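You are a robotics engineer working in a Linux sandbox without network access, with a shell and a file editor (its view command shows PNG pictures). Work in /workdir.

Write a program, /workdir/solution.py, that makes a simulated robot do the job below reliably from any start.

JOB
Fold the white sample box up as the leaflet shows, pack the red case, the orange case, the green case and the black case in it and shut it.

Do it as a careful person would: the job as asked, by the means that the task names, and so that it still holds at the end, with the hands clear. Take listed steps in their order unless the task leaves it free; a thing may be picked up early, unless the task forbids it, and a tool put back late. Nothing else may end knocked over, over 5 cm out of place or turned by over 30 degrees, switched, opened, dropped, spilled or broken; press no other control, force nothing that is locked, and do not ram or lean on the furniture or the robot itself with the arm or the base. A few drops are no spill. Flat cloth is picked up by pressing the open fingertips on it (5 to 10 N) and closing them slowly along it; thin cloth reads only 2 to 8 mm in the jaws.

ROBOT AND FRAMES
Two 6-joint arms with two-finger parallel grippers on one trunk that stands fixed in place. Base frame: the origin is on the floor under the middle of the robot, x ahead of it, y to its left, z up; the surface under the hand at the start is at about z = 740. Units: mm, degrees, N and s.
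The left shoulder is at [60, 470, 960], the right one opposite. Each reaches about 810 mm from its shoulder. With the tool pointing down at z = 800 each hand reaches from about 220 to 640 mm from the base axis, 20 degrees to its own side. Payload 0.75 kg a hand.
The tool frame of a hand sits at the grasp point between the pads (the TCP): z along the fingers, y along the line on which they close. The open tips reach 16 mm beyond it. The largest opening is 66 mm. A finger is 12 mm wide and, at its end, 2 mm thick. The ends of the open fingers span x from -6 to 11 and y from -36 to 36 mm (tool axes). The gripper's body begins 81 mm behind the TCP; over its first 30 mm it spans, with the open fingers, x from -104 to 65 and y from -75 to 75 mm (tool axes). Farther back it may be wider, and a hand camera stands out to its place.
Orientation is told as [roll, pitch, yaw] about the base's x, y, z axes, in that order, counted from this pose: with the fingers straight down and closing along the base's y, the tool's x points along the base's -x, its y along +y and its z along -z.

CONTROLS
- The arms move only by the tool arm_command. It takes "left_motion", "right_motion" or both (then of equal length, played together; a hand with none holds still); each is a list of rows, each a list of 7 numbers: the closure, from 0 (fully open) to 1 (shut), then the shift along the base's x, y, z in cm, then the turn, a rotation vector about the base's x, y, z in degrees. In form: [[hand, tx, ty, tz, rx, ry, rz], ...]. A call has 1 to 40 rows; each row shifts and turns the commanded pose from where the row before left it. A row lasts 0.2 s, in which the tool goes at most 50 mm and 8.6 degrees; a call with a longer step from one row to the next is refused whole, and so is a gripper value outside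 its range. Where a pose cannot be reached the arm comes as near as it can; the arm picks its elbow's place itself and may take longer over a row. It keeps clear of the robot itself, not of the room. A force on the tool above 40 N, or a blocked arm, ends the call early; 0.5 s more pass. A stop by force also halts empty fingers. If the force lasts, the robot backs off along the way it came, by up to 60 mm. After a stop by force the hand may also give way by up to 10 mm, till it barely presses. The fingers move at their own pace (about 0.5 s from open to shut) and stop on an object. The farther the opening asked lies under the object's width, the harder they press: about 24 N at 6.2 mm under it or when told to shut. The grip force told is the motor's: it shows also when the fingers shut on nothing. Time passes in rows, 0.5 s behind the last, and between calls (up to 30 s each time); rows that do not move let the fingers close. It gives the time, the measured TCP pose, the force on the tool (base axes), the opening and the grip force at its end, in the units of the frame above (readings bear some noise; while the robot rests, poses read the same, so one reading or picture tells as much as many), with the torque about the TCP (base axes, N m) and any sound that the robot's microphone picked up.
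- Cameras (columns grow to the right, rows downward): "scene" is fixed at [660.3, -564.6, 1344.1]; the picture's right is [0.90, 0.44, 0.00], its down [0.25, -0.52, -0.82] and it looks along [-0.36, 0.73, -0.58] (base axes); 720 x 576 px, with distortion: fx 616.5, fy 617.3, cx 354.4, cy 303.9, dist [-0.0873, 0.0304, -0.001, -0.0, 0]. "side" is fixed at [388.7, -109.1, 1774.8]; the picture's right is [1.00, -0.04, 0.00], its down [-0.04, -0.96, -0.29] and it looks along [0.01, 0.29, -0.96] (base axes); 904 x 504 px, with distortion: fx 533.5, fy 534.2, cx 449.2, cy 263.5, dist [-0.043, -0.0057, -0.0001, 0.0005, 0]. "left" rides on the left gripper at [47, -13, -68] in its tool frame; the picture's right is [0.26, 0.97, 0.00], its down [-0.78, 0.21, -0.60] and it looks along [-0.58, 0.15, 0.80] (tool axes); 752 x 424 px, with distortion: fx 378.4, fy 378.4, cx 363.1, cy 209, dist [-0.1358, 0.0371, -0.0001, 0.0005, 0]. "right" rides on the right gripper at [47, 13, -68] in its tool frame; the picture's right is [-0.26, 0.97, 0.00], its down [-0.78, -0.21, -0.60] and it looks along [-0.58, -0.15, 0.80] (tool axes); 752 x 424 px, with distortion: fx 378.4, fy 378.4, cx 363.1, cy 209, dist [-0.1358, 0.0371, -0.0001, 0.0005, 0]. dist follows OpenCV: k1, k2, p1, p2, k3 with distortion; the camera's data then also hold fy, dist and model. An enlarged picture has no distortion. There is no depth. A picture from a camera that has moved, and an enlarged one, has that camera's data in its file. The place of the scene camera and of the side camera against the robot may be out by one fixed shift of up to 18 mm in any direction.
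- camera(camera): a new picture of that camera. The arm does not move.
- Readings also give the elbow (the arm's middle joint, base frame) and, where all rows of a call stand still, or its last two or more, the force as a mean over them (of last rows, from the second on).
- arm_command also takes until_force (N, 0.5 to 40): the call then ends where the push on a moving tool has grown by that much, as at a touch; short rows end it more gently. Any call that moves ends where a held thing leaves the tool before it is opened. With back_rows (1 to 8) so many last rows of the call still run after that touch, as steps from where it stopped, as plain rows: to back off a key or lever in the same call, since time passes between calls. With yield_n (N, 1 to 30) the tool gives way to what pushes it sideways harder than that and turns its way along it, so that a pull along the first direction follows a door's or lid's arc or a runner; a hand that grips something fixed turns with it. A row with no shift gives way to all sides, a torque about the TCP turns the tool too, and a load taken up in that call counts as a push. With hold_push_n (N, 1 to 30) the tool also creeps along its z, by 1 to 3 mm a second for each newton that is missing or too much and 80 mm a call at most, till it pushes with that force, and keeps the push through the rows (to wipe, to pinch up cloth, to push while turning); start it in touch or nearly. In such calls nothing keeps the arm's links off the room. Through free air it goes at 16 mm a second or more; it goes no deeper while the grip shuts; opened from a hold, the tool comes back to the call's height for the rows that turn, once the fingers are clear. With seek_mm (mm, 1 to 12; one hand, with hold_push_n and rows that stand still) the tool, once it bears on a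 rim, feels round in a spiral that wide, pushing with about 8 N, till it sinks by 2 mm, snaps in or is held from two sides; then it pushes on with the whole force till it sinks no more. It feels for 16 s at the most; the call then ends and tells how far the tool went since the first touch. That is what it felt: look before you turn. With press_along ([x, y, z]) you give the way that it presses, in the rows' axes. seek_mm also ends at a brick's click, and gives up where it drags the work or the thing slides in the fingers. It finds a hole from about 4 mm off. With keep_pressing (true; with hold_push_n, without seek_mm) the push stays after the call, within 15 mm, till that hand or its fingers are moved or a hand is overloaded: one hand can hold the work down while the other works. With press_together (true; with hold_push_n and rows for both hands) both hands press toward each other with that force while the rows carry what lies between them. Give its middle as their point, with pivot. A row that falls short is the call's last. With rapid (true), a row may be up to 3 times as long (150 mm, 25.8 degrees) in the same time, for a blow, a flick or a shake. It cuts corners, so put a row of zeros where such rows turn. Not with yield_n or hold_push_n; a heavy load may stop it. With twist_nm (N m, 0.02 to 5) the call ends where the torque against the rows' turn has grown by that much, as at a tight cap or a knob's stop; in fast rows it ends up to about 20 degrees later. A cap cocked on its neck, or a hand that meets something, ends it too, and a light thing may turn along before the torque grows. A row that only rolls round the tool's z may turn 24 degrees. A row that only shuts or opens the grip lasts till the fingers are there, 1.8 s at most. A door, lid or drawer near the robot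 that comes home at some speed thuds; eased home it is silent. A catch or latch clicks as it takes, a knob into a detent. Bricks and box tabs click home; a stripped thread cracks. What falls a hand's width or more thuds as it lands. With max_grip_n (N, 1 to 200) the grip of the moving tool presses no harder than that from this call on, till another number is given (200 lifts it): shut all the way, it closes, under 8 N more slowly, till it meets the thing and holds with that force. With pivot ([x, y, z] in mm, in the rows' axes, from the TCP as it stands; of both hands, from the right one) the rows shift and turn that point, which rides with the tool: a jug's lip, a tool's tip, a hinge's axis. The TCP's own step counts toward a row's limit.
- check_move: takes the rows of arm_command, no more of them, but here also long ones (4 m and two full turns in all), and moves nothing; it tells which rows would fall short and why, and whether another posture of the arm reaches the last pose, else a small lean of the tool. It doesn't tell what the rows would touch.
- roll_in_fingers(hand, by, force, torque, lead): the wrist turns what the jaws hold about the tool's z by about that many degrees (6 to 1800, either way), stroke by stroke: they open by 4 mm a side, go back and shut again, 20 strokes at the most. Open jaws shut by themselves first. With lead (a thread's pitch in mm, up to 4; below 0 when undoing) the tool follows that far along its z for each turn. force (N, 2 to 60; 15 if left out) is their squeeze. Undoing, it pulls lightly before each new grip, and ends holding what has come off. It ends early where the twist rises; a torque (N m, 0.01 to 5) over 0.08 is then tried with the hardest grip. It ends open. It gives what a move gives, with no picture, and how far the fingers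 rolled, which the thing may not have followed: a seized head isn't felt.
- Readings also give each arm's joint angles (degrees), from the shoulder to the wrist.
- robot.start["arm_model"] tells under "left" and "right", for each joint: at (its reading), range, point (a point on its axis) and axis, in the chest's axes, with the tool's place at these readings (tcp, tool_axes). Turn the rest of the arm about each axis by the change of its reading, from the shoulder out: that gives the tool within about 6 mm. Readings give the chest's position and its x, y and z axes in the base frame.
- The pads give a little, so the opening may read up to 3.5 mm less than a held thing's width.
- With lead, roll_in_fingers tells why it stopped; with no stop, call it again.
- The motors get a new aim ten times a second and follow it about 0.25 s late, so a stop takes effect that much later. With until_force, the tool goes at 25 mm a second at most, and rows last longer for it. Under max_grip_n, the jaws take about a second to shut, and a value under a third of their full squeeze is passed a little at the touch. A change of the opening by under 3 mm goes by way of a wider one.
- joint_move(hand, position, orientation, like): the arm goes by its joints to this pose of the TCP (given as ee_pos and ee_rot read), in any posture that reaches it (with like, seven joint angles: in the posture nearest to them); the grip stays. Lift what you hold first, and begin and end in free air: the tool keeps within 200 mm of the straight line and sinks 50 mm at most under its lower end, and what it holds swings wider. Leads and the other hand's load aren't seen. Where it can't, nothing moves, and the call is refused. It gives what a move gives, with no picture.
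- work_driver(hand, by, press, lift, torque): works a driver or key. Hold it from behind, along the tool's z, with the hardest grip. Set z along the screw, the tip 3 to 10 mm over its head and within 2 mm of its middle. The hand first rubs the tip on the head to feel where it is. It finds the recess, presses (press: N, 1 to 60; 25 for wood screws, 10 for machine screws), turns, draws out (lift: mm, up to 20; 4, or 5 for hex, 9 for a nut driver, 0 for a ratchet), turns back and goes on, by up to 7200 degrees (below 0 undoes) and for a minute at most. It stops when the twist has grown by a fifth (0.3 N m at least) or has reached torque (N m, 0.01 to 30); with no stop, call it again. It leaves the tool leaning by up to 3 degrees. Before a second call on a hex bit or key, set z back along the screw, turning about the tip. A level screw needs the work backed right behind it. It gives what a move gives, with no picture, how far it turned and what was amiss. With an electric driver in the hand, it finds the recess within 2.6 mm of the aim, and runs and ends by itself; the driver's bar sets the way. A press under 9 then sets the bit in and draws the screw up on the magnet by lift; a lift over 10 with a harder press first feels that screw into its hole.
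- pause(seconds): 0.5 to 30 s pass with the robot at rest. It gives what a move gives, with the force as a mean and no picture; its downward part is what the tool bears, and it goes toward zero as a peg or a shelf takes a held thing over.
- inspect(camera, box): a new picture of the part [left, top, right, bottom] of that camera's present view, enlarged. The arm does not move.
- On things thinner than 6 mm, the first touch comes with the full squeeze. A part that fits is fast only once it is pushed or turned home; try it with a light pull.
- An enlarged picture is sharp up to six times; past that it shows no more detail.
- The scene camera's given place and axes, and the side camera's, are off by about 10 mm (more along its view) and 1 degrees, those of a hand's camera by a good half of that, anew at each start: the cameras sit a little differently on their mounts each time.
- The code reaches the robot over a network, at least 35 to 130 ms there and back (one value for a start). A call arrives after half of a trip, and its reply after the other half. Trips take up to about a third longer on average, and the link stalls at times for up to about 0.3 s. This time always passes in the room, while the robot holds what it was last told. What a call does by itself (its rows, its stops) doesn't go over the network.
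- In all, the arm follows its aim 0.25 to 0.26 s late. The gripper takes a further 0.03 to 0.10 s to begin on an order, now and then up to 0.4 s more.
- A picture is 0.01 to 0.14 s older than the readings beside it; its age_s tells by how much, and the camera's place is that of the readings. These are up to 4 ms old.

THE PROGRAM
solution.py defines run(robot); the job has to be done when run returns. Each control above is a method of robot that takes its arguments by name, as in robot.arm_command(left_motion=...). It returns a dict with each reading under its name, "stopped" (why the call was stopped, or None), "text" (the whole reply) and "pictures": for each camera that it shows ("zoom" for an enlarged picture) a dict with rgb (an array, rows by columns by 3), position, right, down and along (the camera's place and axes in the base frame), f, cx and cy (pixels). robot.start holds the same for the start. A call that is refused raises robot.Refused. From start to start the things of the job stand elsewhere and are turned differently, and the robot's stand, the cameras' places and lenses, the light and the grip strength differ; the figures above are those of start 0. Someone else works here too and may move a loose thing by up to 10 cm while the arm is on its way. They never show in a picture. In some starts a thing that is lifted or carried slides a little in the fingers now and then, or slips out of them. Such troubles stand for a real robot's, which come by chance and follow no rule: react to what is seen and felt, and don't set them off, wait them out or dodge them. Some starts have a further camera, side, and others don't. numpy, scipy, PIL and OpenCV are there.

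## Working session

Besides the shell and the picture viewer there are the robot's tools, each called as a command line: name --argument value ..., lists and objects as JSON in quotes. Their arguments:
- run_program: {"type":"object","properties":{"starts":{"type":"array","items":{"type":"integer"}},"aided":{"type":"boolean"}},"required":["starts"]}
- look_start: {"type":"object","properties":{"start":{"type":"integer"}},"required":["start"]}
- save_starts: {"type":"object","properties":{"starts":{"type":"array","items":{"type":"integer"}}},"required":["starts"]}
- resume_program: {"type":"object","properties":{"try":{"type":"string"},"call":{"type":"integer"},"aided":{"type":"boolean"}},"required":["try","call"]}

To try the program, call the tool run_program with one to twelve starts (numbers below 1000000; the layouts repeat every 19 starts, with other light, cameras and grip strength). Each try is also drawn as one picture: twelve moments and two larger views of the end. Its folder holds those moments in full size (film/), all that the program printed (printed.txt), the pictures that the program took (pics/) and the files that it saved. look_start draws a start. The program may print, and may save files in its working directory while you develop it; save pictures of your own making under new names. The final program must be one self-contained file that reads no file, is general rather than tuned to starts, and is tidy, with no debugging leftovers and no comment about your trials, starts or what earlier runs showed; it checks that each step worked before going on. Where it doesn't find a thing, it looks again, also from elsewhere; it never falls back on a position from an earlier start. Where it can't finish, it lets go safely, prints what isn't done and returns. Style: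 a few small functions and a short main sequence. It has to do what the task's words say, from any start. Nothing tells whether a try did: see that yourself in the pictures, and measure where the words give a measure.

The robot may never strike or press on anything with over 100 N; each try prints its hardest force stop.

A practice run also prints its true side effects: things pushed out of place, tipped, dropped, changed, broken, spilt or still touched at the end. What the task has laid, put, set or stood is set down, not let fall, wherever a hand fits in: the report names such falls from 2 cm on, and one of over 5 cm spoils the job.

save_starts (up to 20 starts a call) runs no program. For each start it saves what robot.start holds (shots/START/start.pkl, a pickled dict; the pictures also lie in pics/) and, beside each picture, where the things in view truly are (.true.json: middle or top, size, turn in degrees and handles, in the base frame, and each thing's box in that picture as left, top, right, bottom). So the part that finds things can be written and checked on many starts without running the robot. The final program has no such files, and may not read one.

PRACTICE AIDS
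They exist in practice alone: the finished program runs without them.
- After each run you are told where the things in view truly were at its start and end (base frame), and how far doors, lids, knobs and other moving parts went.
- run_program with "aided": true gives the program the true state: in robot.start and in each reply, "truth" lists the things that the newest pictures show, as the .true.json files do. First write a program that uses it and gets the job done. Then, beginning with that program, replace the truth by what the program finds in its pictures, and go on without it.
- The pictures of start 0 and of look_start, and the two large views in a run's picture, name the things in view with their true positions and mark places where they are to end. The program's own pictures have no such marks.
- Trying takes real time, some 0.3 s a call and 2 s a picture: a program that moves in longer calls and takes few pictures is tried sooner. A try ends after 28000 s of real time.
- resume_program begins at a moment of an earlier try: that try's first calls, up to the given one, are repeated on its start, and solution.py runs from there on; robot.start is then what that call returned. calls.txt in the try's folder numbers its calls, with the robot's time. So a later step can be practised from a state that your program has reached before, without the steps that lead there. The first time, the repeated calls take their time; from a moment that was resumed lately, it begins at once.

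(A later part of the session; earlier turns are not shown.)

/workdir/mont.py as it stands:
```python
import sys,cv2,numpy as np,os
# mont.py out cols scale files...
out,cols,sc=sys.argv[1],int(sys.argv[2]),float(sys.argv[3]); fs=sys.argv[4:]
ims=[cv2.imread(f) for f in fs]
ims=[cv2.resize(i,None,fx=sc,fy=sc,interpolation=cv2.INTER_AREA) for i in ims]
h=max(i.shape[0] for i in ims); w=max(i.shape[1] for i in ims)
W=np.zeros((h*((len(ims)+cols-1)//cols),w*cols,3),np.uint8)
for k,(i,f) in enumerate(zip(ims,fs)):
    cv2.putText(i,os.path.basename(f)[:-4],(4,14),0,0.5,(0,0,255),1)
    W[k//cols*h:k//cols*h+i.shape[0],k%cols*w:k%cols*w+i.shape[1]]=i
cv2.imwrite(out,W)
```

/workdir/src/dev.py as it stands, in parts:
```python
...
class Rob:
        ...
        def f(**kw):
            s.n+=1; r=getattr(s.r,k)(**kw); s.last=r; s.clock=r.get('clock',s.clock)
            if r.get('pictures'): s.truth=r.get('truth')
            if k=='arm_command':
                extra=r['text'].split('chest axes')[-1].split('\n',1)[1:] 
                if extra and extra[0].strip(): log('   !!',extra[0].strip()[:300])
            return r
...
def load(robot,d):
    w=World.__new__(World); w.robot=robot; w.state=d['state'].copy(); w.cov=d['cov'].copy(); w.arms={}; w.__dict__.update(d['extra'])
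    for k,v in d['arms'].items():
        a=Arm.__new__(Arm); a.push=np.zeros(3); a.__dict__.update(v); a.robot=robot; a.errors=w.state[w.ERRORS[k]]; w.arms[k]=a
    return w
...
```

```bash
cd /workdir; cat src/c_box.py src/d_see.py
```

```text
# ---------------------------------------------------------------- the box: panels of the flat blank, in mm
# The box frame sits in the middle of the bottom: x across, y toward the lid, z up.
HALF = 1.5                                  # half the card's thickness
TABLE = 740.


def mirror(points):
    return [(-x, y) for x, y in points][::-1]


def both(points):
    return points + mirror(points)


SIDE = [(86.5, -66), (129.3, -66), (129.3, 66), (86.5, 66)]
FRONT_EAR = [(90, -65.7), (90, -120.9), (117.3, -120.9), (127.1, -101.5), (127.1, -65.7)]
BACK_EAR = [(127.1, 65.7), (127.1, 97), (117.3, 116.6), (90, 116.6), (90, 65.7)]
WING = [(81.8, 119.3), (88.5, 120.6), (95.5, 125.3), (102, 132), (110, 144.5), (116.4, 157.2), (116.4, 220.3),
        (81.8, 233.8)]
PANELS = {  # name: parent, point on the crease, axis of the crease, outline
    'bottom': (None, (0, 0), (0, 0), both([(86.5, -69), (86.5, 69)])),
    'side+': ('bottom', (86.5, 0), (0, -1), SIDE),
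    'side-': ('bottom', (-86.5, 0), (0, 1), mirror(SIDE)),
    'front ear+': ('side+', (108, -65.7), (-1, 0), FRONT_EAR),
    'front ear-': ('side-', (-108, -65.7), (-1, 0), mirror(FRONT_EAR)),
    'back ear+': ('side+', (108, 65.7), (1, 0), BACK_EAR),
    'back ear-': ('side-', (-108, 65.7), (1, 0), mirror(BACK_EAR)),
    'front': ('bottom', (0, -69), (-1, 0), both([(87.7, -112.5), (87.7, -69)])),
    'rim': ('front', (0, -112.1), (-1, 0), both([(83, -118.8), (83.3, -112.1)])),
    'inner': ('rim', (0, -118.8), (-1, 0), both([(80.4, -159.2), (83, -118.8)])),
    'back': ('bottom', (0, 69), (1, 0), both([(86, 69), (86, 112.3)])),
    'lid': ('back', (0, 112.1), (1, 0), both([(82, 112.1), (82, 240)])),
    'wing+': ('lid', (81.8, 176), (0, -1), WING),
    'wing-': ('lid', (-81.8, 176), (0, 1), mirror(WING)),
    'flap': ('lid', (0, 239.8), (1, 0), both([(77, 239.8), (64.7, 275.3)])),
}
NAMES = list(PANELS)
CUT_EDGES = {
    'side+': SIDE, 'front ear+': FRONT_EAR, 'back ear+': BACK_EAR, 'wing+': WING,
    'front': [(87.7, -112.5), (87.7, -74)],
    'inner': [(0, -159.2), (30, -159.2), (32, -162.3), (63, -162.3), (65, -159.2), (80.4, -159.2), (83, -119)],
    'back': [(86, 69), (86, 112.3)],
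    'flap': [(77, 240.5), (64.7, 275.3), (0, 275.3)],
    'bottom': [(29, -64.7), (29, -59.4), (66, -59.4), (66, -64.7), (29, -64.7)],
}


def points_along(line, spacing):
    """Evenly spaced points on a polyline, each with the line's direction."""
    out = []
    for a, b in zip(np.array(line[:-1], float), np.array(line[1:], float)):
        count = int(round((np.linalg.norm(b - a) - 1.5) / spacing))
        out += [np.r_[a + (b - a) * (k + .5) / count, unit(b - a)] for k in range(count)]
    return out


def ancestry(name):
    return [] if name == 'bottom' else ancestry(PANELS[name][0]) + [name]


EDGES = np.array([np.r_[NAMES.index(panel), point] for name, line in CUT_EDGES.items()
                  for panel, cut in ((name, line), (name.replace('+', '-'), mirror(line)))
                  for point in points_along(cut, 3.)])
CARRIED_BY = np.array([[crease in ancestry(name) for crease in NAMES[1:]] for name in NAMES])


def crease(name):
    """Point on a panel's crease and the crease's axis, in the flat blank."""
    return np.r_[PANELS[name][1], 0.], np.r_[PANELS[name][2], 0.]


def panel_frames(pose, angles):
    frames = [pose]
    for name, angle in zip(NAMES[1:], angles):
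        point, axis = crease(name)
        frames.append(frames[NAMES.index(PANELS[name][0])] @ about(point, axis * angle))
    return np.array(frames)


def hidden(frames, eye, points, owners):
    """Which points some other panel hides from the eye."""
    out = np.zeros(len(points), bool)
    for k, name in enumerate(NAMES):
        back = np.linalg.inv(frames[k])
        e, p, outline = apply(back, eye), apply(back, points), np.array(PANELS[name][3])
        face = np.sign(e[2]) * HALF
        share = (e[2] - face) / (e[2] - p[:, 2] + 1e-9)
        offset = (e[:2] + share[:, None] * (p[:, :2] - e[:2]))[:, None] - outline
        side = unit(np.roll(outline, -1, 0) - outline)
        inside = (offset[..., 1] * side[:, 0] - offset[..., 0] * side[:, 1]).min(1) > -1
        out |= inside & (share > 0) & ((p[:, 2] - face) * np.sign(e[2]) < -.7) & (owners != k)
    return out


def box_edges(frames, camera):
    """Visible points on the cut edges: panel, place, direction along the edge, direction off the card."""
    k, eye = EDGES[:, 0].astype(int), camera[:3, 3]
    face = HALF * np.sign(np.einsum('ij,ij->i', eye - frames[:, :3, 3], frames[:, :3, 2]))[k]
    points = np.einsum('nij,nj->ni', frames[k, :3, :3], np.c_[EDGES[:, 1:3], face]) + frames[k, :3, 3]
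    along = np.einsum('nij,nj->ni', frames[k, :3, :2], EDGES[:, 3:5])
    outward = np.cross(along, frames[k, :3, 2])
    seen = ~hidden(frames, eye, points, k) & ((points - eye) @ camera[:3, 2] > 20)
    return k[seen], points[seen], along[seen], outward[seen]


def finger_edges(width):
    """Points on the fingers' outlines in the tool frame: place, direction along, direction into the finger."""
    near, far = np.array([7.7, .6, 16.5]), np.array([-2.3, 0, 16.5])
    lines = [([far, near - .6 * Y], 1., -Z + .3 * Y), ([near, near + [7.6, 18.8, -40]], 2., -X - Y),
             ([far, far + [-14.8, 4, -40]], 2., X + Y)]
    out = np.array([np.r_[p, inward] for line, spacing, inward in lines for p in points_along(line, spacing)])
    out[:, 1] += width / 2
    out = np.r_[out, out * np.tile([1, -1, 1], 3)]
    return out[:, :3], out[:, 3:6], out[:, 6:]


# ---------------------------------------------------------------- seeing
def camera_pose(picture):
    return frame(np.array([picture['right'], picture['down'], picture['along']]).T, picture['position'])


def project(picture, camera, points):
    p = (np.asarray(points) - camera[:3, 3]) @ camera[:3, :3]
    depth = np.maximum(p[..., 2], 1e-3)
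    x, y = p[..., 0] / depth, p[..., 1] / depth
    k1, k2, p1, p2, k3 = picture.get('dist', np.zeros(5))
    r = np.minimum(x * x + y * y, 3)
    scale = 1 + r * (k1 + r * (k2 + r * k3))
    u = x * scale + 2 * p1 * x * y + p2 * (r + 2 * x * x)
    v = y * scale + 2 * p2 * x * y + p1 * (r + 2 * y * y)
    return np.stack([picture['f'] * u + picture['cx'], picture.get('fy', picture['f']) * v + picture['cy']], -1)


def sample(image, pixels):
    pixels = np.clip(pixels, -9, 9999).astype('f4')
    return cv2.remap(image, pixels[..., 0], pixels[..., 1], cv2.INTER_LINEAR, borderMode=cv2.BORDER_REPLICATE)


def disc(size):
    return cv2.getStructuringElement(cv2.MORPH_ELLIPSE, (size, size))


class View:
    """A picture prepared for finding the card's edges."""

    def __init__(self, picture):
        self.picture = picture
        rgb = picture['rgb'].astype('f4')
        blue = cv2.GaussianBlur(rgb[..., 2], (0, 0), .8)
        top = np.percentile(blue, 97)
        self.white = blue / top
        self.bright = cv2.GaussianBlur(rgb.max(2), (0, 0), .8) / top
        dark = cv2.morphologyEx((self.bright < .36).astype('u1'), cv2.MORPH_OPEN, disc(13))
        self.robot = cv2.dilate(dark, disc(9))

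    def normals(self, camera, points, along, outward):
        """Pixels of edge points, the edges' normals there, and pixels moved along them per mm in x, y, z."""
        pixels = project(self.picture, camera, points)
        slopes = np.stack([project(self.picture, camera, points + e * .1) - pixels for e in np.eye(3)], 2) * 10
        tangent = unit(np.einsum('nij,nj->ni', slopes, along))
        normal = np.c_[tangent[:, 1], -tangent[:, 0]]
        normal *= np.sign(np.einsum('ni,nij,nj->n', normal, slopes, outward))[:, None]
        return pixels, normal, np.einsum('ni,nij->nj', normal, slopes)

    def inside(self, pixels):
        return ((pixels > 3) & (pixels < np.array(self.white.shape[::-1]) - 4)).all(-1)

    def steps(self, pixels, normal, reach, fingers=False):
        """Distance along each normal to the likeliest step from light to dark, and whether there is one."""
        span = np.arange(-np.ceil(reach.max()) - 2, np.ceil(reach.max()) + 2.1, .5)
        line = pixels[:, None] + normal[:, None] * span[:, None]
        value = sample(np.minimum(self.bright, .6) if fingers else self.white, line)
        drop, span, rows = value[:, :-4] - value[:, 4:], span[2:-2], np.arange(len(pixels))
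        drop = drop * (self.inside(line) & (fingers | (sample(self.robot, line) == 0)))[:, 2:-2]
        nearness = np.where(abs(span) <= reach[:, None], 1 - .5 * (span / reach[:, None]) ** 2, 0)
        best = np.clip(np.argmax((np.minimum(drop, .22) + .05 * drop) * nearness, 1), 2, len(span) - 3)
        for _ in range(3):
            uphill = np.sign(drop[rows, best + 1] - drop[rows, best - 1]).astype(int)
            best = np.clip(best + uphill * (drop[rows, best + uphill] > drop[rows, best]), 2, len(span) - 3)
        a, b, c = (drop[rows, best + k] for k in (-1, 0, 1))
        offset = span[best] + .25 * np.clip((a - c) / (a - 2 * b + c - 1e-9), -2, 2)
        return offset, (b > .07) & (a > 0) & (c > 0) & (abs(offset) < reach + 1)


class World:
    """Joint estimate of the box's pose, its crease angles and the errors of arms and cameras."""
    POSE, ANGLES = slice(0, 6), slice(6, 20)
    ERRORS = {'left': slice(20, 37), 'right': slice(37, 54), 'scene': slice(54, 60), 'side': slice(60, 66)}

    def __init__(self, robot):
        self.robot = robot
        self.state = np.zeros(66)
        fixed = [12, 12, 20, 1, 1, 1]
        self.cov = np.diag(np.r_[np.zeros(20), ARM_SIGMA, ARM_SIGMA, fixed, fixed] ** 2)
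        self.arms = {side: Arm(robot, side, self.state[self.ERRORS[side]]) for side in ('left', 'right')}

    def box(self, state=None):
        s = self.state if state is None else state
        return frame(turn([s[3], s[4], 0]) @ turn(Z * s[5]), s[:3])

    def frames(self, state=None):
        s = self.state if state is None else state
        return panel_frames(self.box(s), s[self.ANGLES])

    def angle(self, name):
        return self.state[5 + NAMES.index(name)]

    def expect(self, name, angle, sigma):
        k = 5 + NAMES.index(name)
        self.state[k], self.cov[k], self.cov[:, k] = angle, 0, 0
        self.cov[k, k] = sigma ** 2

    def loosen(self, shift, spin):
        """Allow for the box having slid on the table."""
        self.cov[[0, 1, 5], [0, 1, 5]] += np.array([shift, shift, spin]) ** 2

    def place(self, x, y, yaw, shift, spin):
        self.state[self.POSE] = x, y, TABLE + HALF, 0, 0, yaw
        self.cov[self.POSE], self.cov[:, self.POSE] = 0, 0
        self.loosen(shift, spin)

    def camera(self, name, picture, state=None):
        errors = (self.state if state is None else state)[self.ERRORS[name]]
        if name not in self.arms:
            return camera_pose(picture) @ frame(turn(errors[3:]), errors[:3])
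        arm = self.arms[name]
        q = solve_joints(arm.shoulder, camera_pose(picture) @ np.linalg.inv(arm.mount))
        return arm.true_tool(q, errors) @ arm.true_mount(errors)

    def pose_slopes(self, pose_of, state, part):
        """A pose, and how it shifts and turns with each number of one part of the state."""
        pose, slopes = pose_of(state), np.zeros((6, len(state)))
        for k in range(len(state))[part]:
            slopes[:, k] = gap(pose, pose_of(state + .05 * (np.arange(len(state)) == k))) / .05
        return pose, slopes

    @staticmethod
    def rigid_rows(slope, points, centre):
        return np.c_[slope, np.radians(np.cross(points - centre, slope))]

    def card_rows(self, name, view, state):
        """Pixels and normals of the visible card edges, and how they move with the state."""
        camera, slopes = self.pose_slopes(lambda s: self.camera(name, view.picture, s), state, self.ERRORS[name])
        frames = self.frames(state)
        owners, points, along, outward = box_edges(frames, camera)
        pixels, normal, slope = view.normals(camera, points, along, outward)
        rows = -self.rigid_rows(slope, points, camera[:3, 3]) @ slopes
        rows[:, self.POSE] = self.rigid_rows(slope, points, state[:3])
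        for k, panel in enumerate(NAMES[1:]):
            point, axis = crease(panel)
            moment = self.rigid_rows(slope, points, apply(frames[k + 1], point))[:, 3:]
            rows[:, 6 + k] = moment @ frames[k + 1][:3, :3] @ axis * CARRIED_BY[owners, k]
        keep = view.inside(pixels) & (sample(view.robot, pixels[None])[0] == 0) if len(pixels) else []
        return pixels[keep], normal[keep], rows[keep], owners[keep]

    def finger_rows(self, name, view, state):
        arm, part = self.arms[name], self.ERRORS[name]
        mount, slopes = self.pose_slopes(lambda s: arm.true_mount(s[part]), state, part)
        points, along, inward = finger_edges(arm.width)
        pixels, normal, slope = view.normals(mount, points, along, inward)
        rows, keep = -self.rigid_rows(slope, points, mount[:3, 3]) @ slopes, view.inside(pixels)
        return pixels[keep], normal[keep], rows[keep], np.zeros(keep.sum(), int)

    def fit(self, name, view, state, fingers=False, widest=45.):
        """Pull the estimate onto the edges in a picture; gives state, covariance, and hits per edge point."""
        cov = self.cov
        for limit in [r for r in (45, 45, 30, 30, 20, 20, 14, 10, 10, 7, 5, 4, 3, 3) if r <= widest]:
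            pixels, normal, rows, owners = (self.finger_rows if fingers else self.card_rows)(name, view, state)
            if len(pixels) < 12:
                return self.state, self.cov, np.zeros(0, bool), np.zeros(0, int)
            spread = np.sqrt(np.einsum('ij,ij->i', rows @ self.cov, rows))
            reach = np.minimum(3 + 2.5 * spread, limit)
            offset, found = view.steps(pixels, normal, reach, fingers)
            target, miss = offset + rows @ (state - self.state), offset * .5
            for _ in range(4):
                weight = found / (1 + (miss / (reach / 4)) ** 2) / (1 + reach / 3) ** 2
                cov = np.linalg.solve(np.eye(len(state)) + self.cov @ (rows.T * weight) @ rows, self.cov)
                change = cov @ rows.T @ (weight * target)
                miss = target - rows @ change
            state = self.state + change
        return state, (cov + cov.T) / 2, found & (abs(miss) < 1.3), owners

    def look(self, name, fingers=False):
        """Take a picture and update the estimate; gives the share of the edges that lie where they should."""
        reply = self.robot.camera(camera=name)
        view = View(reply['pictures'][name])
        if name in self.arms:
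            k = np.arange(66)[self.ERRORS[name]][:11]
            self.cov[k, k] += np.r_[.03, .03, .03, .08, .08, .08, 0, 0, .3, .3, .3] ** 2
        for part in (True, False)[not fingers:]:
            state, cov, hits, owners = self.fit(name, view, self.state.copy(), part)
            share = hits.sum() / max(len(hits), 30)
            if share > .45:
                self.state[:], self.cov = state, cov
            DEBUG(self, name, view, state, share, len(hits), part)
        return share
```

```bash
cd /workdir; cat src/e_fold.py src/dev.py exp.py; cat last.sh dm.sh
```

```text
# ---------------------------------------------------------------- folding
# A path is a list of stages; a stage is a speed and a list of (fingertip pose, opening, downward push).
INNER, MIDDLE, OUTER = -1, 0, 1


def hinge(frames, name):
    """Frame on a panel's crease: x along it, y toward the panel when flat, z up from its parent."""
    point, axis = crease(name)
    return frames[NAMES.index(PANELS[name][0])] @ frame(np.array([axis, np.cross(Z, axis), Z]).T, point)


def jaws(place, side, finger, y, z, roll, width, push=0., order=None):
    """Waypoint with one fingertip at (y, z) of a hinge frame; a positive roll raises the outer finger."""
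    rotation = turn(X * roll) @ hand_pose(Z, -Z, Y * side)[:3, :3]
    middle = np.array([0, y, z]) - finger * width / 2 * np.array([0, cos(roll), sin(roll)])
    return place @ frame(rotation, middle), width if order is None else order, push


def perform(arm, path):
    for speed, points in path:
        poses, widths, pushes = zip(*points)
        if speed:
            arm.follow(poses, widths, speed, -np.outer(pushes, Z), free=speed >= 100)
        else:
            arm.swing(poses[0], widths[0])


def scoop_path(place, side, length):
    """One finger holds the card down inside the crease while the other lifts the flap by its edge."""
    inside, order = OPEN - length - 5, OPEN - 17
    over = [jaws(place, side, INNER, -inside, z, -2, OPEN, push) for z, push in ((60, 0), (9, 0), (1, 0), (1, 22))]
    rolling = [jaws(place, side, INNER, 7 - inside, 1.5, roll, 54, 22, order) for roll in (-2, 8, 16, 24, 33)]
    away = [jaws(place, side, INNER, 7 - inside, z, 33, 54, 0, order) for z in (4, 45)]
    return [(0, over[:1]), (100, over[1:2]), (40, over[2:]), (40, rolling[:1]), (80, rolling[1:]), (90, away)]


def crease_path(place, side, length, rest, last=178):
    """Pinch a flap that stands a little open, turn it over and press it flat with the outer finger."""
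    radius, first = length - 17, max(rest, 48)

    def on_flap(angle, roll, width, push=0., order=None):
        y, z = radius * cos(angle) + HALF * sin(angle), radius * sin(angle) - HALF * cos(angle)
        return jaws(place, side, OUTER, y, z, roll, width, push, order)

    edge = np.array([length * cos(rest) + HALF * sin(rest), length * sin(rest) - HALF * cos(rest)])
    y, z = edge - 17 * np.array([cos(first), sin(first)]) + 3 * np.array([sin(first), -cos(first)])
    z = max(z, .5)
    entry = [jaws(place, side, OUTER, y + dy, z + dz, first - 90, 30) for dy, dz in ((32, 45), (22, 8), (10, 1), (0, 0))]
    closing = [on_flap(first - 4, first - 90, 16), on_flap(first, first - 90, 3, 0, 0)]
    turning = [on_flap(angle, angle - 90, 3, 3, 0) for angle in np.linspace(first, 132, 8)[1:]]
    flatten = [on_flap(*p) for p in ((135, 38, 14, 4), (138, 28, 24, 6), (144, 16, 34, 8), (152, 7, 44, 10),
                                     (165, 2, 48, 14), (last, 0, 48, 20))]
    release = [on_flap(*p) for p in ((165, 0, 48, 6), (140, 0, 48), (115, 0, 48), (90, 0, 48), (65, 0, 48))]
    away = [jaws(place, side, OUTER, 14, 60, 0, 48)]
    return [(0, entry[:1]), (60, entry[1:]), (30, closing), (130, turning), (80, flatten), (70, release), (100, away)]
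# ---- development harness
import pickle, sys, time, os, traceback
np.set_printoptions(precision=1, suppress=True, linewidth=220)
TRUE={'right side':'side+','left side':'side-','right front ear':'front ear+','left front ear':'front ear-','right back ear':'back ear+','left back ear':'back ear-','front wall':'front','wall top':'rim','inner wall':'inner','back wall':'back','lid':'lid','right lid wing':'wing+','left lid wing':'wing-','lid flap':'flap'}
SHORT=dict(zip(NAMES,'B s+ s- fe+ fe- be+ be- F rim in bk lid w+ w- flap'.split()))
class Rob:
    def __init__(s,r): s.r=r; s.n=0; s.start=r.start; s.Refused=r.Refused; s.last=r.start; s.truth=r.start.get('truth'); s.clock=0; s.trace=[]
    def __getattr__(s,k):
        def f(**kw):
            s.n+=1; r=getattr(s.r,k)(**kw); s.last=r; s.clock=r.get('clock',s.clock)
            if r.get('pictures'): s.truth=r.get('truth')
            if k=='arm_command':
                extra=r['text'].split('chest axes')[-1].split('\n',1)[1:] 
                if extra and extra[0].strip(): log('   !!',extra[0].strip()[:300])
            return r
        return f
RB=None; LOG=None
def log(*a):
    if LOG: print('[%d %.0fs]'%(RB.n,RB.clock),*a,file=LOG,flush=True)
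    else: print(*a)
def truth_angles():
    return {TRUE[t['name'][17:]]:t['now'] for t in RB.truth or [] if t['name'][17:] in TRUE}
def truth_box():
    for t in RB.truth or []:
        if t['name']=='white sample box': return t
def tstr():
    b=truth_box(); a=truth_angles()
    return ('T(%d %d %d y%d t%d) '%(*b['centre'],b['yaw'],b['tilt']) if b else '')+' '.join('%s=%.0f'%(SHORT[k],a[k]) for k in NAMES if k in a and abs(a[k])>.7)
def overlay(w,name,view,state):
    im=view.picture['rgb'][...,::-1].copy(); C=w.camera(name,view.picture,state)
    P=[(project(view.picture,C,box_edges(w.frames(state),C)[1]),(0,0,255))]
    if name in w.arms: P.append((project(view.picture,w.arms[name].true_mount(state[w.ERRORS[name]]),finger_edges(w.arms[name].width)[0]),(0,255,0)))
    for U,c in P:
        for u in U:
            if abs(u).max()<3000: cv2.circle(im,(int(u[0]*8),int(u[1]*8)),8,c,-1,cv2.LINE_AA,3)
    return im
def DEBUG(w,name,view,state,share,n,fingers):
    if RB is None: return
    if fingers: log('fingers',name,'%.2f/%d'%(share,n),state[w.ERRORS[name]][11:]); return
    log('look',name,'%.2f/%d'%(share,n),state[[0,1,5]],' '.join('%s=%.0f'%(SHORT[k],a) for k,a in zip(NAMES[1:],state[6:20]) if abs(a)>.7),'|',tstr())
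    os.makedirs('dbg',exist_ok=True); cv2.imwrite('dbg/%03d_%s.jpg'%(RB.n,name),overlay(w,name,view,state))
def dump(w):
    return dict(n=RB.n,state=w.state.copy(),cov=w.cov.copy(),arms={k:{a:b for a,b in v.__dict__.items() if a not in('robot','errors')} for k,v in w.arms.items()},extra={a:b for a,b in w.__dict__.items() if a not in ('robot','state','cov','arms')})
def ckpt(w,name):
    pickle.dump(dump(w),open('ck_%s.pkl'%name,'wb')); log('CKPT',name)
def load(robot,d):
    w=World.__new__(World); w.robot=robot; w.state=d['state'].copy(); w.cov=d['cov'].copy(); w.arms={}; w.__dict__.update(d['extra'])
    for k,v in d['arms'].items():
        a=Arm.__new__(Arm); a.push=np.zeros(3); a.__dict__.update(v); a.robot=robot; a.errors=w.state[w.ERRORS[k]]; w.arms[k]=a
    return w
def begin(robot,path=None):
    global RB,LOG
    RB=Rob(robot); LOG=open('log.txt','w')
    if path is None: return World(RB)
    d=pickle.load(open('/workdir/runs/'+path,'rb')); RB.n=d['n']; return load(RB,d)
def where(w,a,tag=''):
    B=np.linalg.inv(w.box()); log(tag,a.side,'tip',apply(B,a.tip[:3,3]),'dir',(B@a.tip)[:3,2]*100,'goalerr',B[:3,:3]@gap(a.true_tool(a.goal)@TIP,a.tip)[:3],'f',a.force,'w',a.width,a.squeeze)
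def snap(w,cam='scene',centre=(0,20,20),r=170,tag=''):
    pic=SNAP[cam]; C=camera_pose(pic); p=apply(w.box(),centre); u=project(pic,C,p); s=r*pic['f']/np.linalg.norm(p-C[:3,3]); H,W=pic['rgb'].shape[:2]
    b=[int(max(u[0]-s,0)),int(max(u[1]-s*.75,0)),int(min(u[0]+s,W)),int(min(u[1]+s*.75,H))]
    z=RB.inspect(camera=cam,box=b)['pictures']['zoom']; os.makedirs('dbg',exist_ok=True); cv2.imwrite('dbg/%03d_z%s.jpg'%(RB.n,tag),z['rgb'][...,::-1]); log('snap',tag,tstr())
def use_start(n):
    global SNAP
    SNAP=pickle.load(open('/workdir/shots/%d/start.pkl'%n,'rb'))['pictures']
def run(robot):
    try: main(robot)
    except Exception: log(traceback.format_exc()[-1200:])
def pair(w,a,b,along):
    """Pose and width with the -y finger's lowest corner at a and the +y finger's at b (box frame)."""
    a,b=np.array(a,float),np.array(b,float); T=hand_pose((a+b)/2,along,b-a)
    T[:3,3]+=T[:3,0]*5*np.sign(T[2,0])*min(1,abs(T[2,0])*8)
    return w.box()@T,np.linalg.norm(b-a)
def tru(w,a,tag=''):
    r=RB.camera(camera=a.side); os.makedirs('dbg',exist_ok=True); cv2.imwrite('dbg/%03d_%s.jpg'%(RB.n,tag),overlay(w,a.side,View(r['pictures'][a.side]),w.state)); log('pic',tag,tstr())
def low(w,p,along,across,width,which=-1):
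    """Pose (base frame) with the lowest corner of finger `which` (-1/+1 along across, 0 middle) at p (box frame)."""
    T=hand_pose(p,along,np.array(across,float)); T[:3,3]-=T[:3,1]*which*width/2
    T[:3,3]+=T[:3,0]*5*np.sign(T[2,0])*min(1,abs(T[2,0])*8)
    return w.box()@T
def press(w,a,p,along,across,depth=10):
    a.swing(low(w,np.add(p,[0,0,50]),along,across,0),0); a.follow([low(w,np.add(p,[0,0,8]),along,across,0)]); T=low(w,p,along,across,0); a.follow([T,T],speed=25,push=[Z*0,-Z*depth]); where(w,a,'press')
def ang(tag='',cam='side'):
    r=RB.camera(camera=cam); log('ang',tag,tstr())
def viewpose(arm,target,dist,along,across):
    T=hand_pose(np.zeros(3),along,np.array(across,float)); C=T@np.linalg.inv(TIP)@arm.true_mount()
    return shifted(T,target-C[:3,3]-dist*unit(C[:3,2]-.25*C[:3,1]))
def calib(w,a):
    c=apply(w.box(),[0,-10,0]); Rz=turn(Z*heading(c-a.shoulder))
    for k,(dist,al,yaw) in enumerate([(270,(0,0,-1),0),(220,(.1,.5,-1),50),(220,(.1,-.5,-1),-50),(200,(-.2,0,-1),0),(200,(.6,0,-1),90)]):
        T=viewpose(a,c,dist,Rz@al,Rz@turn(Z*yaw)@Y); log(T[:3,3],a.joints_for(T))
        if a.slack(T)<0: continue
        a.swing(T,66); where(w,a); w.look(a.side,fingers=k==0)
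    log(a.errors); log(a.servo*10)
def zoom(a,box,tag):
    z=RB.inspect(camera=a.side,box=box)['pictures']['zoom']; os.makedirs('dbg',exist_ok=True); cv2.imwrite('dbg/%03d_z%s.jpg'%(RB.n,tag),z['rgb'][...,::-1]); log('snap',tag,tstr())
def best_side(a,f):
    return max((1,-1),key=lambda s:min(a.slack(T) for T in f(s))-.1*abs(a.joints_for(f(s)[0])[5]))
def cur_side(a,H):
    return 1 if a.tip[:3,1]@H[:3,1]>0 else -1
def show(w,a,path,pics=True):
    for k,stage in enumerate(path):
        perform(a,[stage]); where(w,a,'st%d'%k)
        if pics is True or (pics and k in pics): tru(w,a,'st%d'%k)
def main(robot):
    w=begin(robot,'024_start10/ck_a.pkl'); use_start(10); a=w.arms['left']
    name='side+'; w.loosen(3,1); w.expect(name,20,8); H=hinge(w.frames(),name); s=cur_side(a,H)
    w.look('left'); H=hinge(w.frames(),name)
    P=crease_path(H,s,42.8,w.angle(name))
    show(w,a,P[:5],(1,2,3,4)); show(w,a,P[5:],(1,)); RB.pause(seconds=20); ang('late')
    ckpt(w,'a')
d=$(ls -dt runs/*/ | head -1); echo $d $(date +%T); cat $d/log.txt | cut -c1-${1:-220}
# dm.sh cols scale [glob...]: montage of the newest run's debug pictures
d=$(ls -dt runs/*/ | head -1); c=$1; s=$2; shift; shift; f=""; for g in "${@:-*}"; do f="$f $(ls $d/dbg/$g.jpg)"; done; python3 mont.py v/m.png $c $s $f
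```

```bash
cd /workdir; python3 -c "
import json
d=json.load(open('shots/10/'+[f for f in __import__('os').listdir('shots/10') if f.endswith('true.json')][0])) if any(f.endswith('true.json') for f in __import__('os').listdir('shots/10')) else None
print(d)" | head -c 300; ls shots/10 shots/10/pics; ls v; cat runs/026_start10/log.txt | cut -c1-220; ls runs/026_start10
```

```text
None
shots/10:
pics
start.pkl

shots/10/pics:
000_left.json
000_left.png
000_left.true.json
000_right.json
000_right.png
000_right.true.json
000_scene.json
000_scene.png
000_scene.true.json
000_side.json
000_side.png
000_side.true.json
c00.png
c01.png
c02.png
c03.png
c04.png
c05.png
c06.png
c07.png
c08.png
c09.png
c10.png
c11.png
c12.png
c13.png
c14.png
c15.png
c16.png
c17.png
c18.png
c19.png
c20.png
c21.png
c22.png
c23.png
c24.png
c25.png
c26.png
c27.png
c28.png
c29.png
c30.png
c31.png
c32.png
c33.png
c34.png
c35.png
c36.png
c37.png
c38.png
c39.png
c40.png
c41.png
c42.png
c43.png
f_left.png
f_right.png
gleft0.png
gleft2.png
gright0.png
gright2.png
m.png
rect.png
scenes0.png
scenes1.png
scenes2.png
scenes3.png
[30 0s] look left 0.90/133 [363.8 220.5  41.5] s+=22 | T(362 223 741 y41 t0) s+=22
[31 38s] st0 left tip [139.7  -0.6  56.9] dir [-66.9  -0.7 -74.3] goalerr [ 1.1 -0.6  1.3] f [-17.8   1.5   4. ] w 30.2 0.1
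[32 40s] st1 left tip [105.4  -2.   11.8] dir [-66.7  -0.1 -74.5] goalerr [-1.2 -2.   1.3] f [19.  -3.4 -9. ] w 30.2 0.1
[33 40s] pic st1 T(362 223 741 y41 t0) s+=22
[34 42s] st2 left tip [103.6  -0.6  21.2] dir [-67.4  -0.8 -73.9] goalerr [-0.2 -0.6  2. ] f [-16.3   1.3   6.2] w 2.0 29.2
[35 42s] pic st2 T(359 222 742 y41 t0) s+=46
[36 45s] st3 left tip [67.3 -1.2 20.7] dir [ 66.9  -0.1 -74.3] goalerr [-1.9 -1.2  1.6] f [-7.3  7.5  9.5] w 2.0 28.6
[37 45s] pic st3 T(361 223 741 y42 t0) s+=132 s-=1
[38 49s] st4 left tip [40.8  7.7  1.1] dir [   0.4    1.9 -100. ] goalerr [ 4.   7.7 -1.3] f [-7.6 12.1 21.8] w 47.2 0.1
[39 49s] pic st4 T(318 193 741 y40 t0) s+=66 s-=1
[40 50s] st0 left tip [73.3  1.2 21.4] dir [  -0.3    0.4 -100. ] goalerr [-1.5  1.2 -1.4] f [-12.4   6.7   3.4] w 47.9 0.2
[41 52s] st1 left tip [76.4 -0.4 59.3] dir [   0.    -0.3 -100. ] goalerr [-0.1 -0.4 -0.7] f [ 2.2 -2.1 -8.9] w 47.9 0.1
[42 52s] pic st1 T(321 195 741 y41 t0) s+=57 s-=1
[44 72s] ang late T(321 195 741 y41 t0) s+=57
[44 72s] CKPT a
calls.txt
ck_a.pkl
dbg
film
film.png
log.txt
pics
printed.txt
solution.py
```

```bash
cd /workdir; cat shots/10/pics/000_side.true.json | python3 -c "
import json,sys
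d=json.load(sys.stdin)
d=d if isinstance(d,list) else d.get('truth',d)
for t in d: print(json.dumps(t)[:420])"; ls pics | head -40
```

```text
"time_s"
"things"
```

View /workdir/start0/pics/000_scene.png

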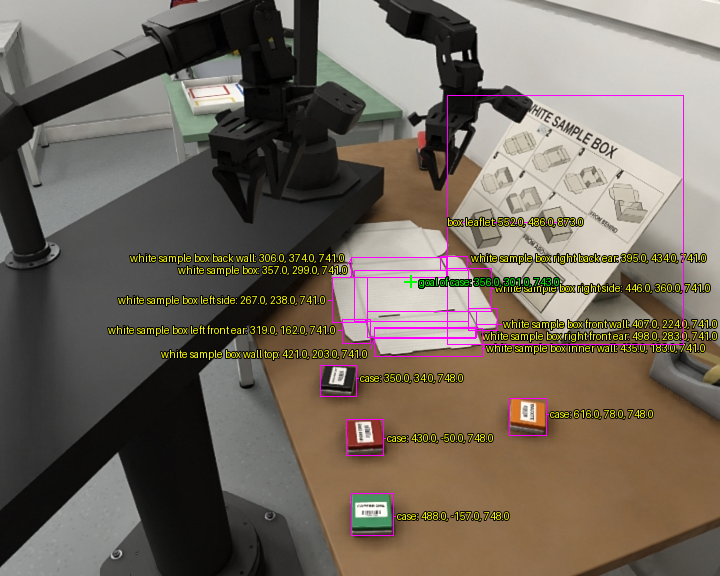

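```bash
cd /workdir; python3 -c "
import json,sys
d=json.load(open('shots/10/pics/000_side.true.json'))['things']
for t in d: print(json.dumps(t)[:520])"; cat runs/026_start10/printed.txt | tail -30
```

```text
{"name": "white sample box", "centre": [362.0, 224.0, 741.0], "size": [173.0, 138.0, 3.0], "yaw": 41.0, "tilt": 0, "foot_top_z": [740.0, 743.0], "box": [363, 172, 471, 268]}
{"name": "case", "centre": [480.0, -24.0, 748.0], "size": [46.0, 46.0, 17.0], "yaw": -53.0, "tilt": 0, "foot_top_z": [740.0, 757.0], "box": [486, 301, 521, 336]}
{"name": "white sample box inside", "top": [361.0, 225.0, 743.0], "size": [146.0, 101.0], "yaw": 41.0}
{"name": "case", "centre": [525.0, -98.0, 748.0], "size": [46.0, 46.0, 17.0], "yaw": -70.0, "tilt": 0, "foot_top_z": [740.0, 757.0], "box": [519, 334, 554, 369]}
{"name": "case", "centre": [630.0, -169.0, 748.0], "size": [46.0, 46.0, 17.0], "yaw": 17.0, "tilt": 0, "foot_top_z": [740.0, 757.0], "box": [586, 361, 622, 396]}
{"name": "case", "centre": [606.0, 70.0, 748.0], "size": [46.0, 46.0, 17.0], "yaw": 88.0, "tilt": 0, "foot_top_z": [740.0, 757.0], "box": [541, 249, 570, 276]}
{"name": "white sample box right side", "centre": [444.0, 295.0, 741.0], "moves": "turns", "axis": [0.65, -0.76, 0.0], "pivot": [428.0, 281.0, 741.0], "now": 0.0, "shut_open": [90.0, 0.0], "box": [419, 159, 483, 206]}
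{"name": "white sample box right front ear", "centre": [505.0, 225.0, 741.0], "handles": [[515.0, 206.0, 741.0]], "moves": "turns", "axis": [-0.76, -0.65, 0.0], "pivot": [488.0, 246.0, 741.0], "now": -0.0, "shut_open": [90.0, 0.0], "box": [471, 193, 501, 220]}
{"name": "white sample box right back ear", "centre": [385.0, 363.0, 741.0], "handles": [[370.0, 374.0, 741.0]], "moves": "turns", "axis": [0.76, 0.65, 0.0], "pivot": [401.0, 345.0, 741.0], "now": 0.0, "shut_open": [90.0, 0.0], "box": [402, 151, 431, 171]}
{"name": "white sample box front wall", "centre": [422.0, 155.0, 741.0], "moves": "turns", "axis": [-0.76, -0.65, 0.0], "pivot": [408.0, 172.0, 741.0], "now": -0.0, "shut_open": [90.0, 0.0], "box": [417, 207, 489, 281]}
{"name": "white sample box wall top", "centre": [438.0, 137.0, 741.0], "moves": "turns", "axis": [-0.76, -0.65, 0.0], "pivot": [436.0, 139.0, 741.0], "now": -0.0, "shut_open": [90.0, 0.0], "box": [435, 220, 490, 281]}
{"name": "box leaflet", "centre": [622.0, 428.0, 873.0], "size": [420.0, 193.0, 265.0], "yaw": -49.0, "tilt": 0, "foot_top_z": [740.0, 1005.0], "box": [417, -7, 646, 199]}
{"name": "white sample box back wall", "centre": [303.0, 293.0, 741.0], "moves": "turns", "axis": [0.76, 0.65, 0.0], "pivot": [317.0, 276.0, 741.0], "now": -0.0, "shut_open": [90.0, 0.0], "box": [347, 162, 418, 229]}
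{"name": "white sample box inner wall", "centre": [454.0, 118.0, 741.0], "handles": [[463.0, 108.0, 741.0]], "moves": "turns", "axis": [-0.76, -0.65, 0.0], "pivot": [440.0, 134.0, 741.0], "now": 0.0, "shut_open": [90.0, 0.0], "box": [438, 221, 506, 292]}
{"name": "white sample box right lid wing", "centre": [319.0, 424.0, 741.0], "handles": [[321.0, 438.0, 741.0]], "moves": "turns", "axis": [0.65, -0.76, 0.0], "pivot": [309.0, 411.0, 741.0], "now": 0.0, "shut_open": [90.0, 0.0], "box": [358, 128, 401, 161]}
{"name": "white sample box left side", "centre": [281.0, 153.0, 741.0], "moves": "turns", "axis": [-0.65, 0.76, 0.0], "pivot": [297.0, 167.0, 741.0], "now": 0.0, "shut_open": [90.0, 0.0], "box": [350, 230, 416, 282]}
```

View /workdir/v/rect.png

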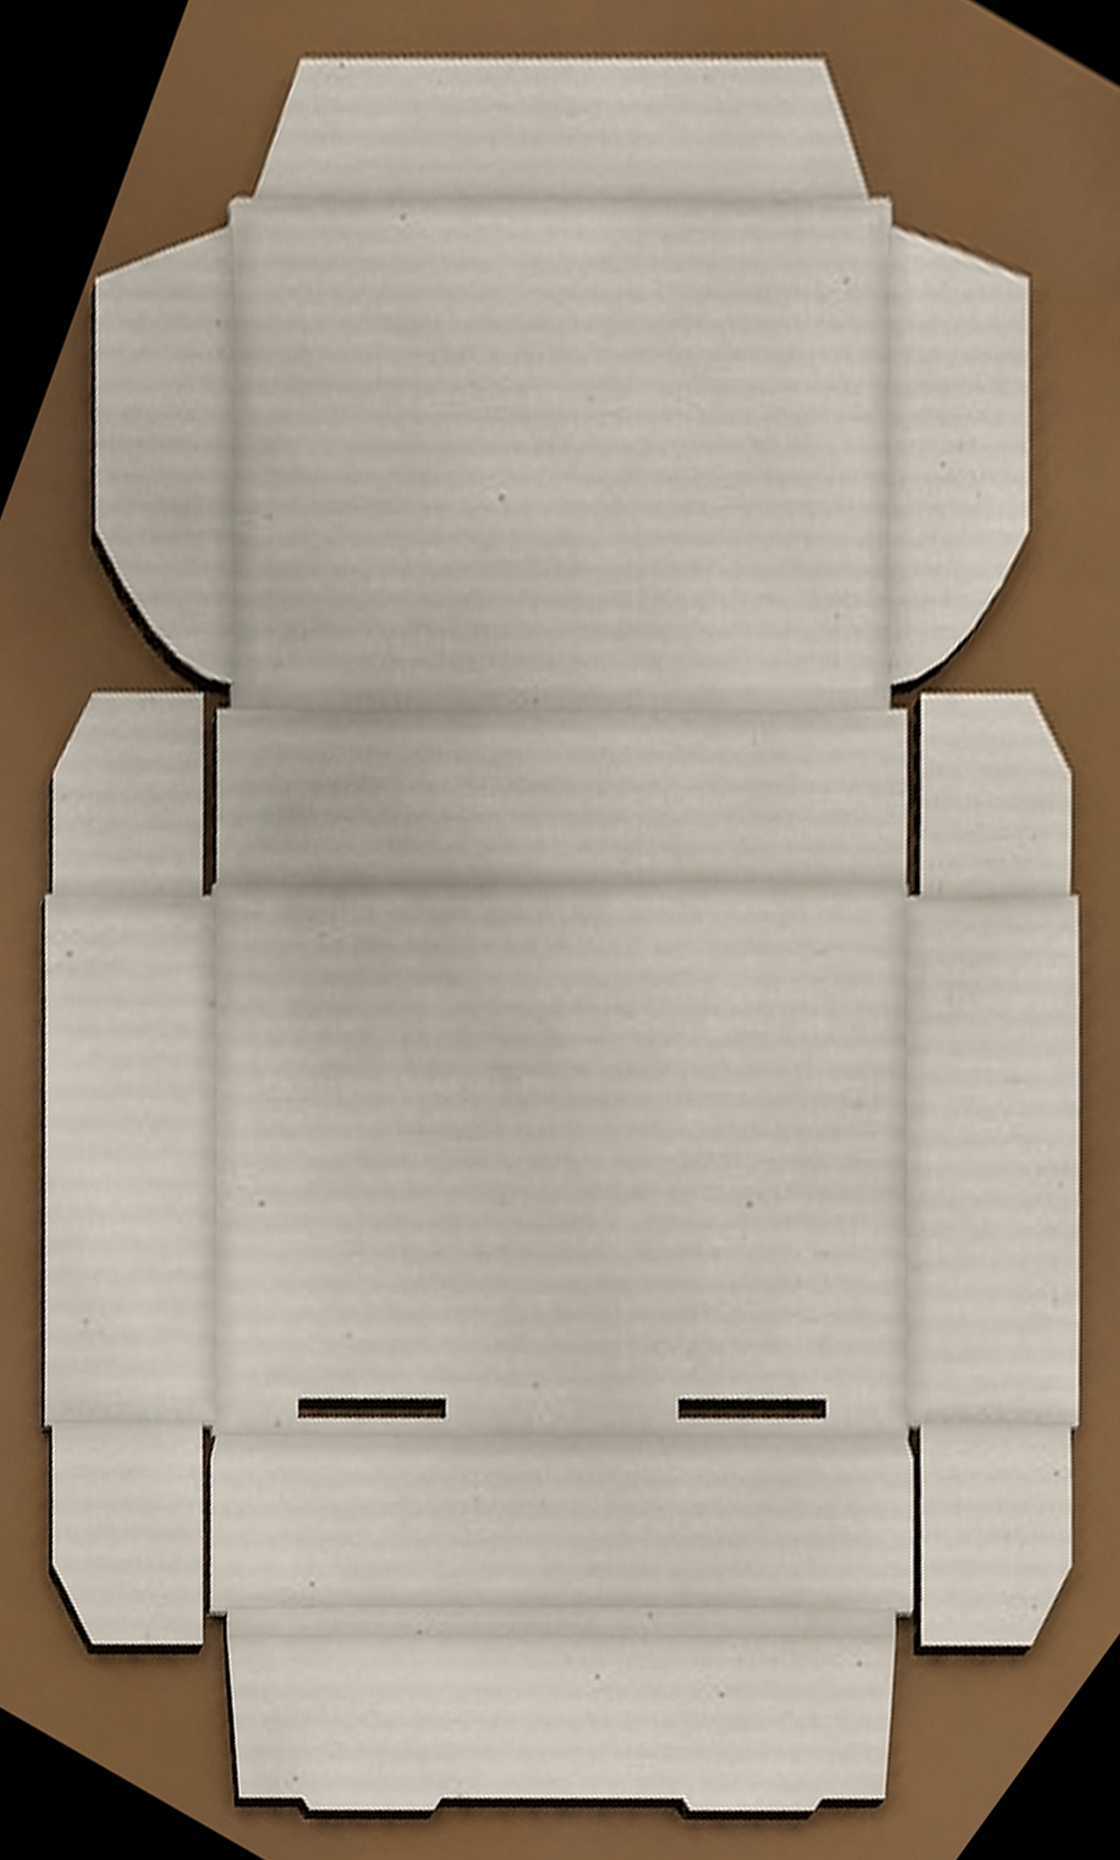

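```bash
cd /workdir; ls -la runs/00[1-4]*/pics | head -40; cat runs/026_start10/calls.txt | tail -20
```

```text
runs/002_start14/pics:
total 4536
drwxr-xr-x 2 agent agent   4096 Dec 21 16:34 .
drwxr-xr-x 4 agent agent   4096 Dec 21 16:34 ..
-rw-r--r-- 1 agent agent    273 Jan  1  1970 000_left.json
-rw-r--r-- 1 agent agent 370345 Jan  1  1970 000_left.png
-rw-r--r-- 1 agent agent    278 Jan  1  1970 000_right.json
-rw-r--r-- 1 agent agent 369649 Jan  1  1970 000_right.png
-rw-r--r-- 1 agent agent    274 Jan  1  1970 000_scene.json
-rw-r--r-- 1 agent agent 530859 Jan  1  1970 000_scene.png
-rw-r--r-- 1 agent agent    275 Jan  1  1970 000_side.json
-rw-r--r-- 1 agent agent 576683 Jan  1  1970 000_side.png
-rw-r--r-- 1 agent agent    198 Jan  1  1970 001_zoom.json
-rw-r--r-- 1 agent agent 579320 Jan  1  1970 001_zoom.png
-rw-r--r-- 1 agent agent    201 Jan  1  1970 002_zoom.json
-rw-r--r-- 1 agent agent 570094 Jan  1  1970 002_zoom.png
-rw-r--r-- 1 agent agent    201 Jan  1  1970 003_zoom.json
-rw-r--r-- 1 agent agent 528122 Jan  1  1970 003_zoom.png
-rw-r--r-- 1 agent agent    200 Jan  1  1970 004_zoom.json
-rw-r--r-- 1 agent agent 557381 Jan  1  1970 004_zoom.png
-rw-r--r-- 1 agent agent    199 Jan  1  1970 005_zoom.json
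-rw-r--r-- 1 agent agent 499469 Jan  1  1970 005_zoom.png

runs/003_start13/pics:
total 3444
drwxr-xr-x 2 agent agent   4096 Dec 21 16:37 .
drwxr-xr-x 4 agent agent   4096 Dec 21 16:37 ..
-rw-r--r-- 1 agent agent    274 Jan  1  1970 000_left.json
-rw-r--r-- 1 agent agent 387534 Jan  1  1970 000_left.png
-rw-r--r-- 1 agent agent    276 Jan  1  1970 000_right.json
-rw-r--r-- 1 agent agent 363263 Jan  1  1970 000_right.png
-rw-r--r-- 1 agent agent    272 Jan  1  1970 000_scene.json
-rw-r--r-- 1 agent agent 524874 Jan  1  1970 000_scene.png
-rw-r--r-- 1 agent agent    275 Jan  1  1970 000_side.json
-rw-r--r-- 1 agent agent 597684 Jan  1  1970 000_side.png
-rw-r--r-- 1 agent agent    272 Jan  1  1970 003_left.json
-rw-r--r-- 1 agent agent 369440 Jan  1  1970 003_left.png
-rw-r--r-- 1 agent agent    272 Jan  1  1970 006_left.json
-rw-r--r-- 1 agent agent 340133 Jan  1  1970 006_left.png
-rw-r--r-- 1 agent agent    272 Jan  1  1970 019_left.json
25 28.6 s inspect
26 30.7 s arm_command
27 30.8 s inspect
28 32.6 s arm_command
29 32.7 s camera
30 32.8 s camera
31 37.9 s arm_command
32 39.9 s arm_command
33 40.0 s camera
34 41.5 s arm_command
35 41.6 s camera
36 45.1 s arm_command
37 45.2 s camera
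38 48.7 s arm_command
39 48.8 s camera
40 50.5 s arm_command
41 51.5 s arm_command
42 51.6 s camera
43 72.3 s pause
44 72.4 s camera
```

View /workdir/runs/002_start14/pics/001_zoom.png

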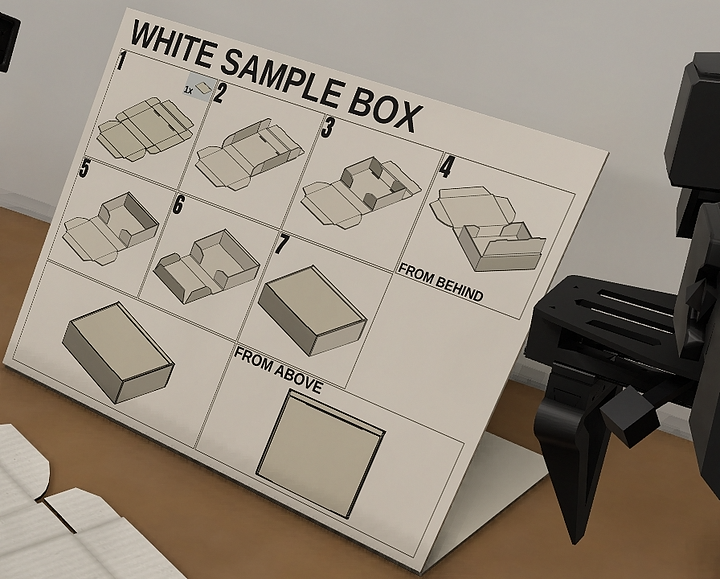

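```bash
cd /workdir; sed -n '/^def main/,$p' runs/025_start10/solution.py; cat runs/025_start10/log.txt | cut -c1-200
```

```text
def main(robot):
    w=begin(robot,'024_start10/ck_a.pkl'); use_start(10); a=w.arms['left']
    name='side+'; w.loosen(3,1); w.expect(name,20,8); H=hinge(w,name); s=cur_side(a,H)
    a.swing(jaws(H,20,60,-10,s),34); w.look('left'); H=hinge(w,name)
    a.swing(jaws(H,45,30,-46,s),34); a.follow([jaws(H,42,15,-46,s),jaws(H,14,14,-46,s)],speed=50); where(w,a); tru(w,a,'in')
    arc=lambda f,r=19: jaws(H,r*cos(f),r*sin(f),f-90,s)
    a.follow([arc(46)],0,push=-3*Z); where(w,a); tru(w,a,'pinched')
    f0=46
    for f in (70,90,110,125,138):
        a.follow([arc(g) for g in np.linspace(f0,f,5)[1:]],0,speed=120,push=-5*Z); where(w,a); ang('held %d'%f)
        f0=f-30 if f<100 else f-40
        a.follow([arc(g) for g in np.linspace(f,f0,5)[1:]],0,speed=120,push=-3*Z); a.follow([arc(f0)],30,free=False); ang('free'); tru(w,a,'free')
        a.follow([arc(f0)],0,push=-3*Z)
    a.follow([arc(f0)],30,free=False); a.follow([arc(f0,70)]); ang('end')
    ckpt(w,'a')
[31 35s] look left 0.85/135 [364.3 221.3  41.1] s+=22 | T(362 223 741 y41 t0) s+=22
[33 39s]  left tip [99.  -2.4 16. ] dir [-72.   -0.3 -69.4] goalerr [-1.5 -2.4  2. ] f [19.7 -2.1 -9.7] w 34.1 0.1
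[34 39s] pic in T(360 222 742 y41 t0) s+=22
[35 41s]  left tip [99.3 -1.3 13.4] dir [-70.4   0.  -71. ] goalerr [-0.4 -1.4 -0.2] f [17.6 -2.4  9.5] w 3.8 29.2
[36 41s] pic pinched T(353 219 741 y40 t0) s+=34
[37 43s]  left tip [93.7 -1.5 20.1] dir [-35.1  -0.3 -93.6] goalerr [ 0.7 -1.5  2.2] f [10.6 -1.7 17.2] w 4.6 28.8
[38 43s] ang held 70 T(353 219 741 y40 t0) s+=55
[41 46s] ang free T(356 220 741 y41 t0) s+=25
[42 46s] pic free T(356 220 741 y41 t0) s+=25
[44 50s]  left tip [88.5 -1.6 24.9] dir [   0.1   -0.  -100. ] goalerr [ 2.  -1.6  5.9] f [ 0.9  0.  25.2] w 4.9 29.5
[45 50s] ang held 90 T(356 220 741 y40 t0) s+=74
[48 54s] ang free T(356 220 741 y40 t0) s+=36
[49 54s] pic free T(356 220 741 y40 t0) s+=36
[51 59s]  left tip [77.5 -5.  23.5] dir [ 34.7  -1.2 -93.8] goalerr [-2.5 -5.   5.7] f [-1.5 -4.3 19.4] w 2.3 28.2
[52 59s] ang held 110 T(365 219 741 y42 t0) s+=109
[55 62s] ang free T(365 219 741 y42 t0) s+=55
[56 62s] pic free T(365 219 741 y42 t0) s+=55
[58 67s]  left tip [73.8 -3.6 17.3] dir [ 57.7  -0.5 -81.7] goalerr [-1.8 -3.6  1.7] f [ 1.9 -3.8 11.1] w 1.9 29.2
[59 67s] ang held 125 T(366 218 741 y42 t0) s+=125
[62 70s] ang free T(366 220 741 y42 t0) s+=64
[63 70s] pic free T(366 220 741 y42 t0) s+=64
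[65 74s]  left tip [71.9 -1.5 13.1] dir [ 74.6   0.3 -66.6] goalerr [-0.5 -1.5  0.4] f [-8.4  8.5 13.2] w 2.0 28.8
[66 74s] ang held 138 T(366 219 741 y42 t0) s+=137 fe+=-2 be+=-2
[69 78s] ang free T(365 220 742 y42 t0) s+=75 fe+=-1 be+=-1
[70 78s] pic free T(365 220 742 y42 t0) s+=75 fe+=-1 be+=-1
[74 82s] ang end T(363 217 742 y41 t0) s+=72 fe+=-1 be+=-1
[74 82s] CKPT a
```

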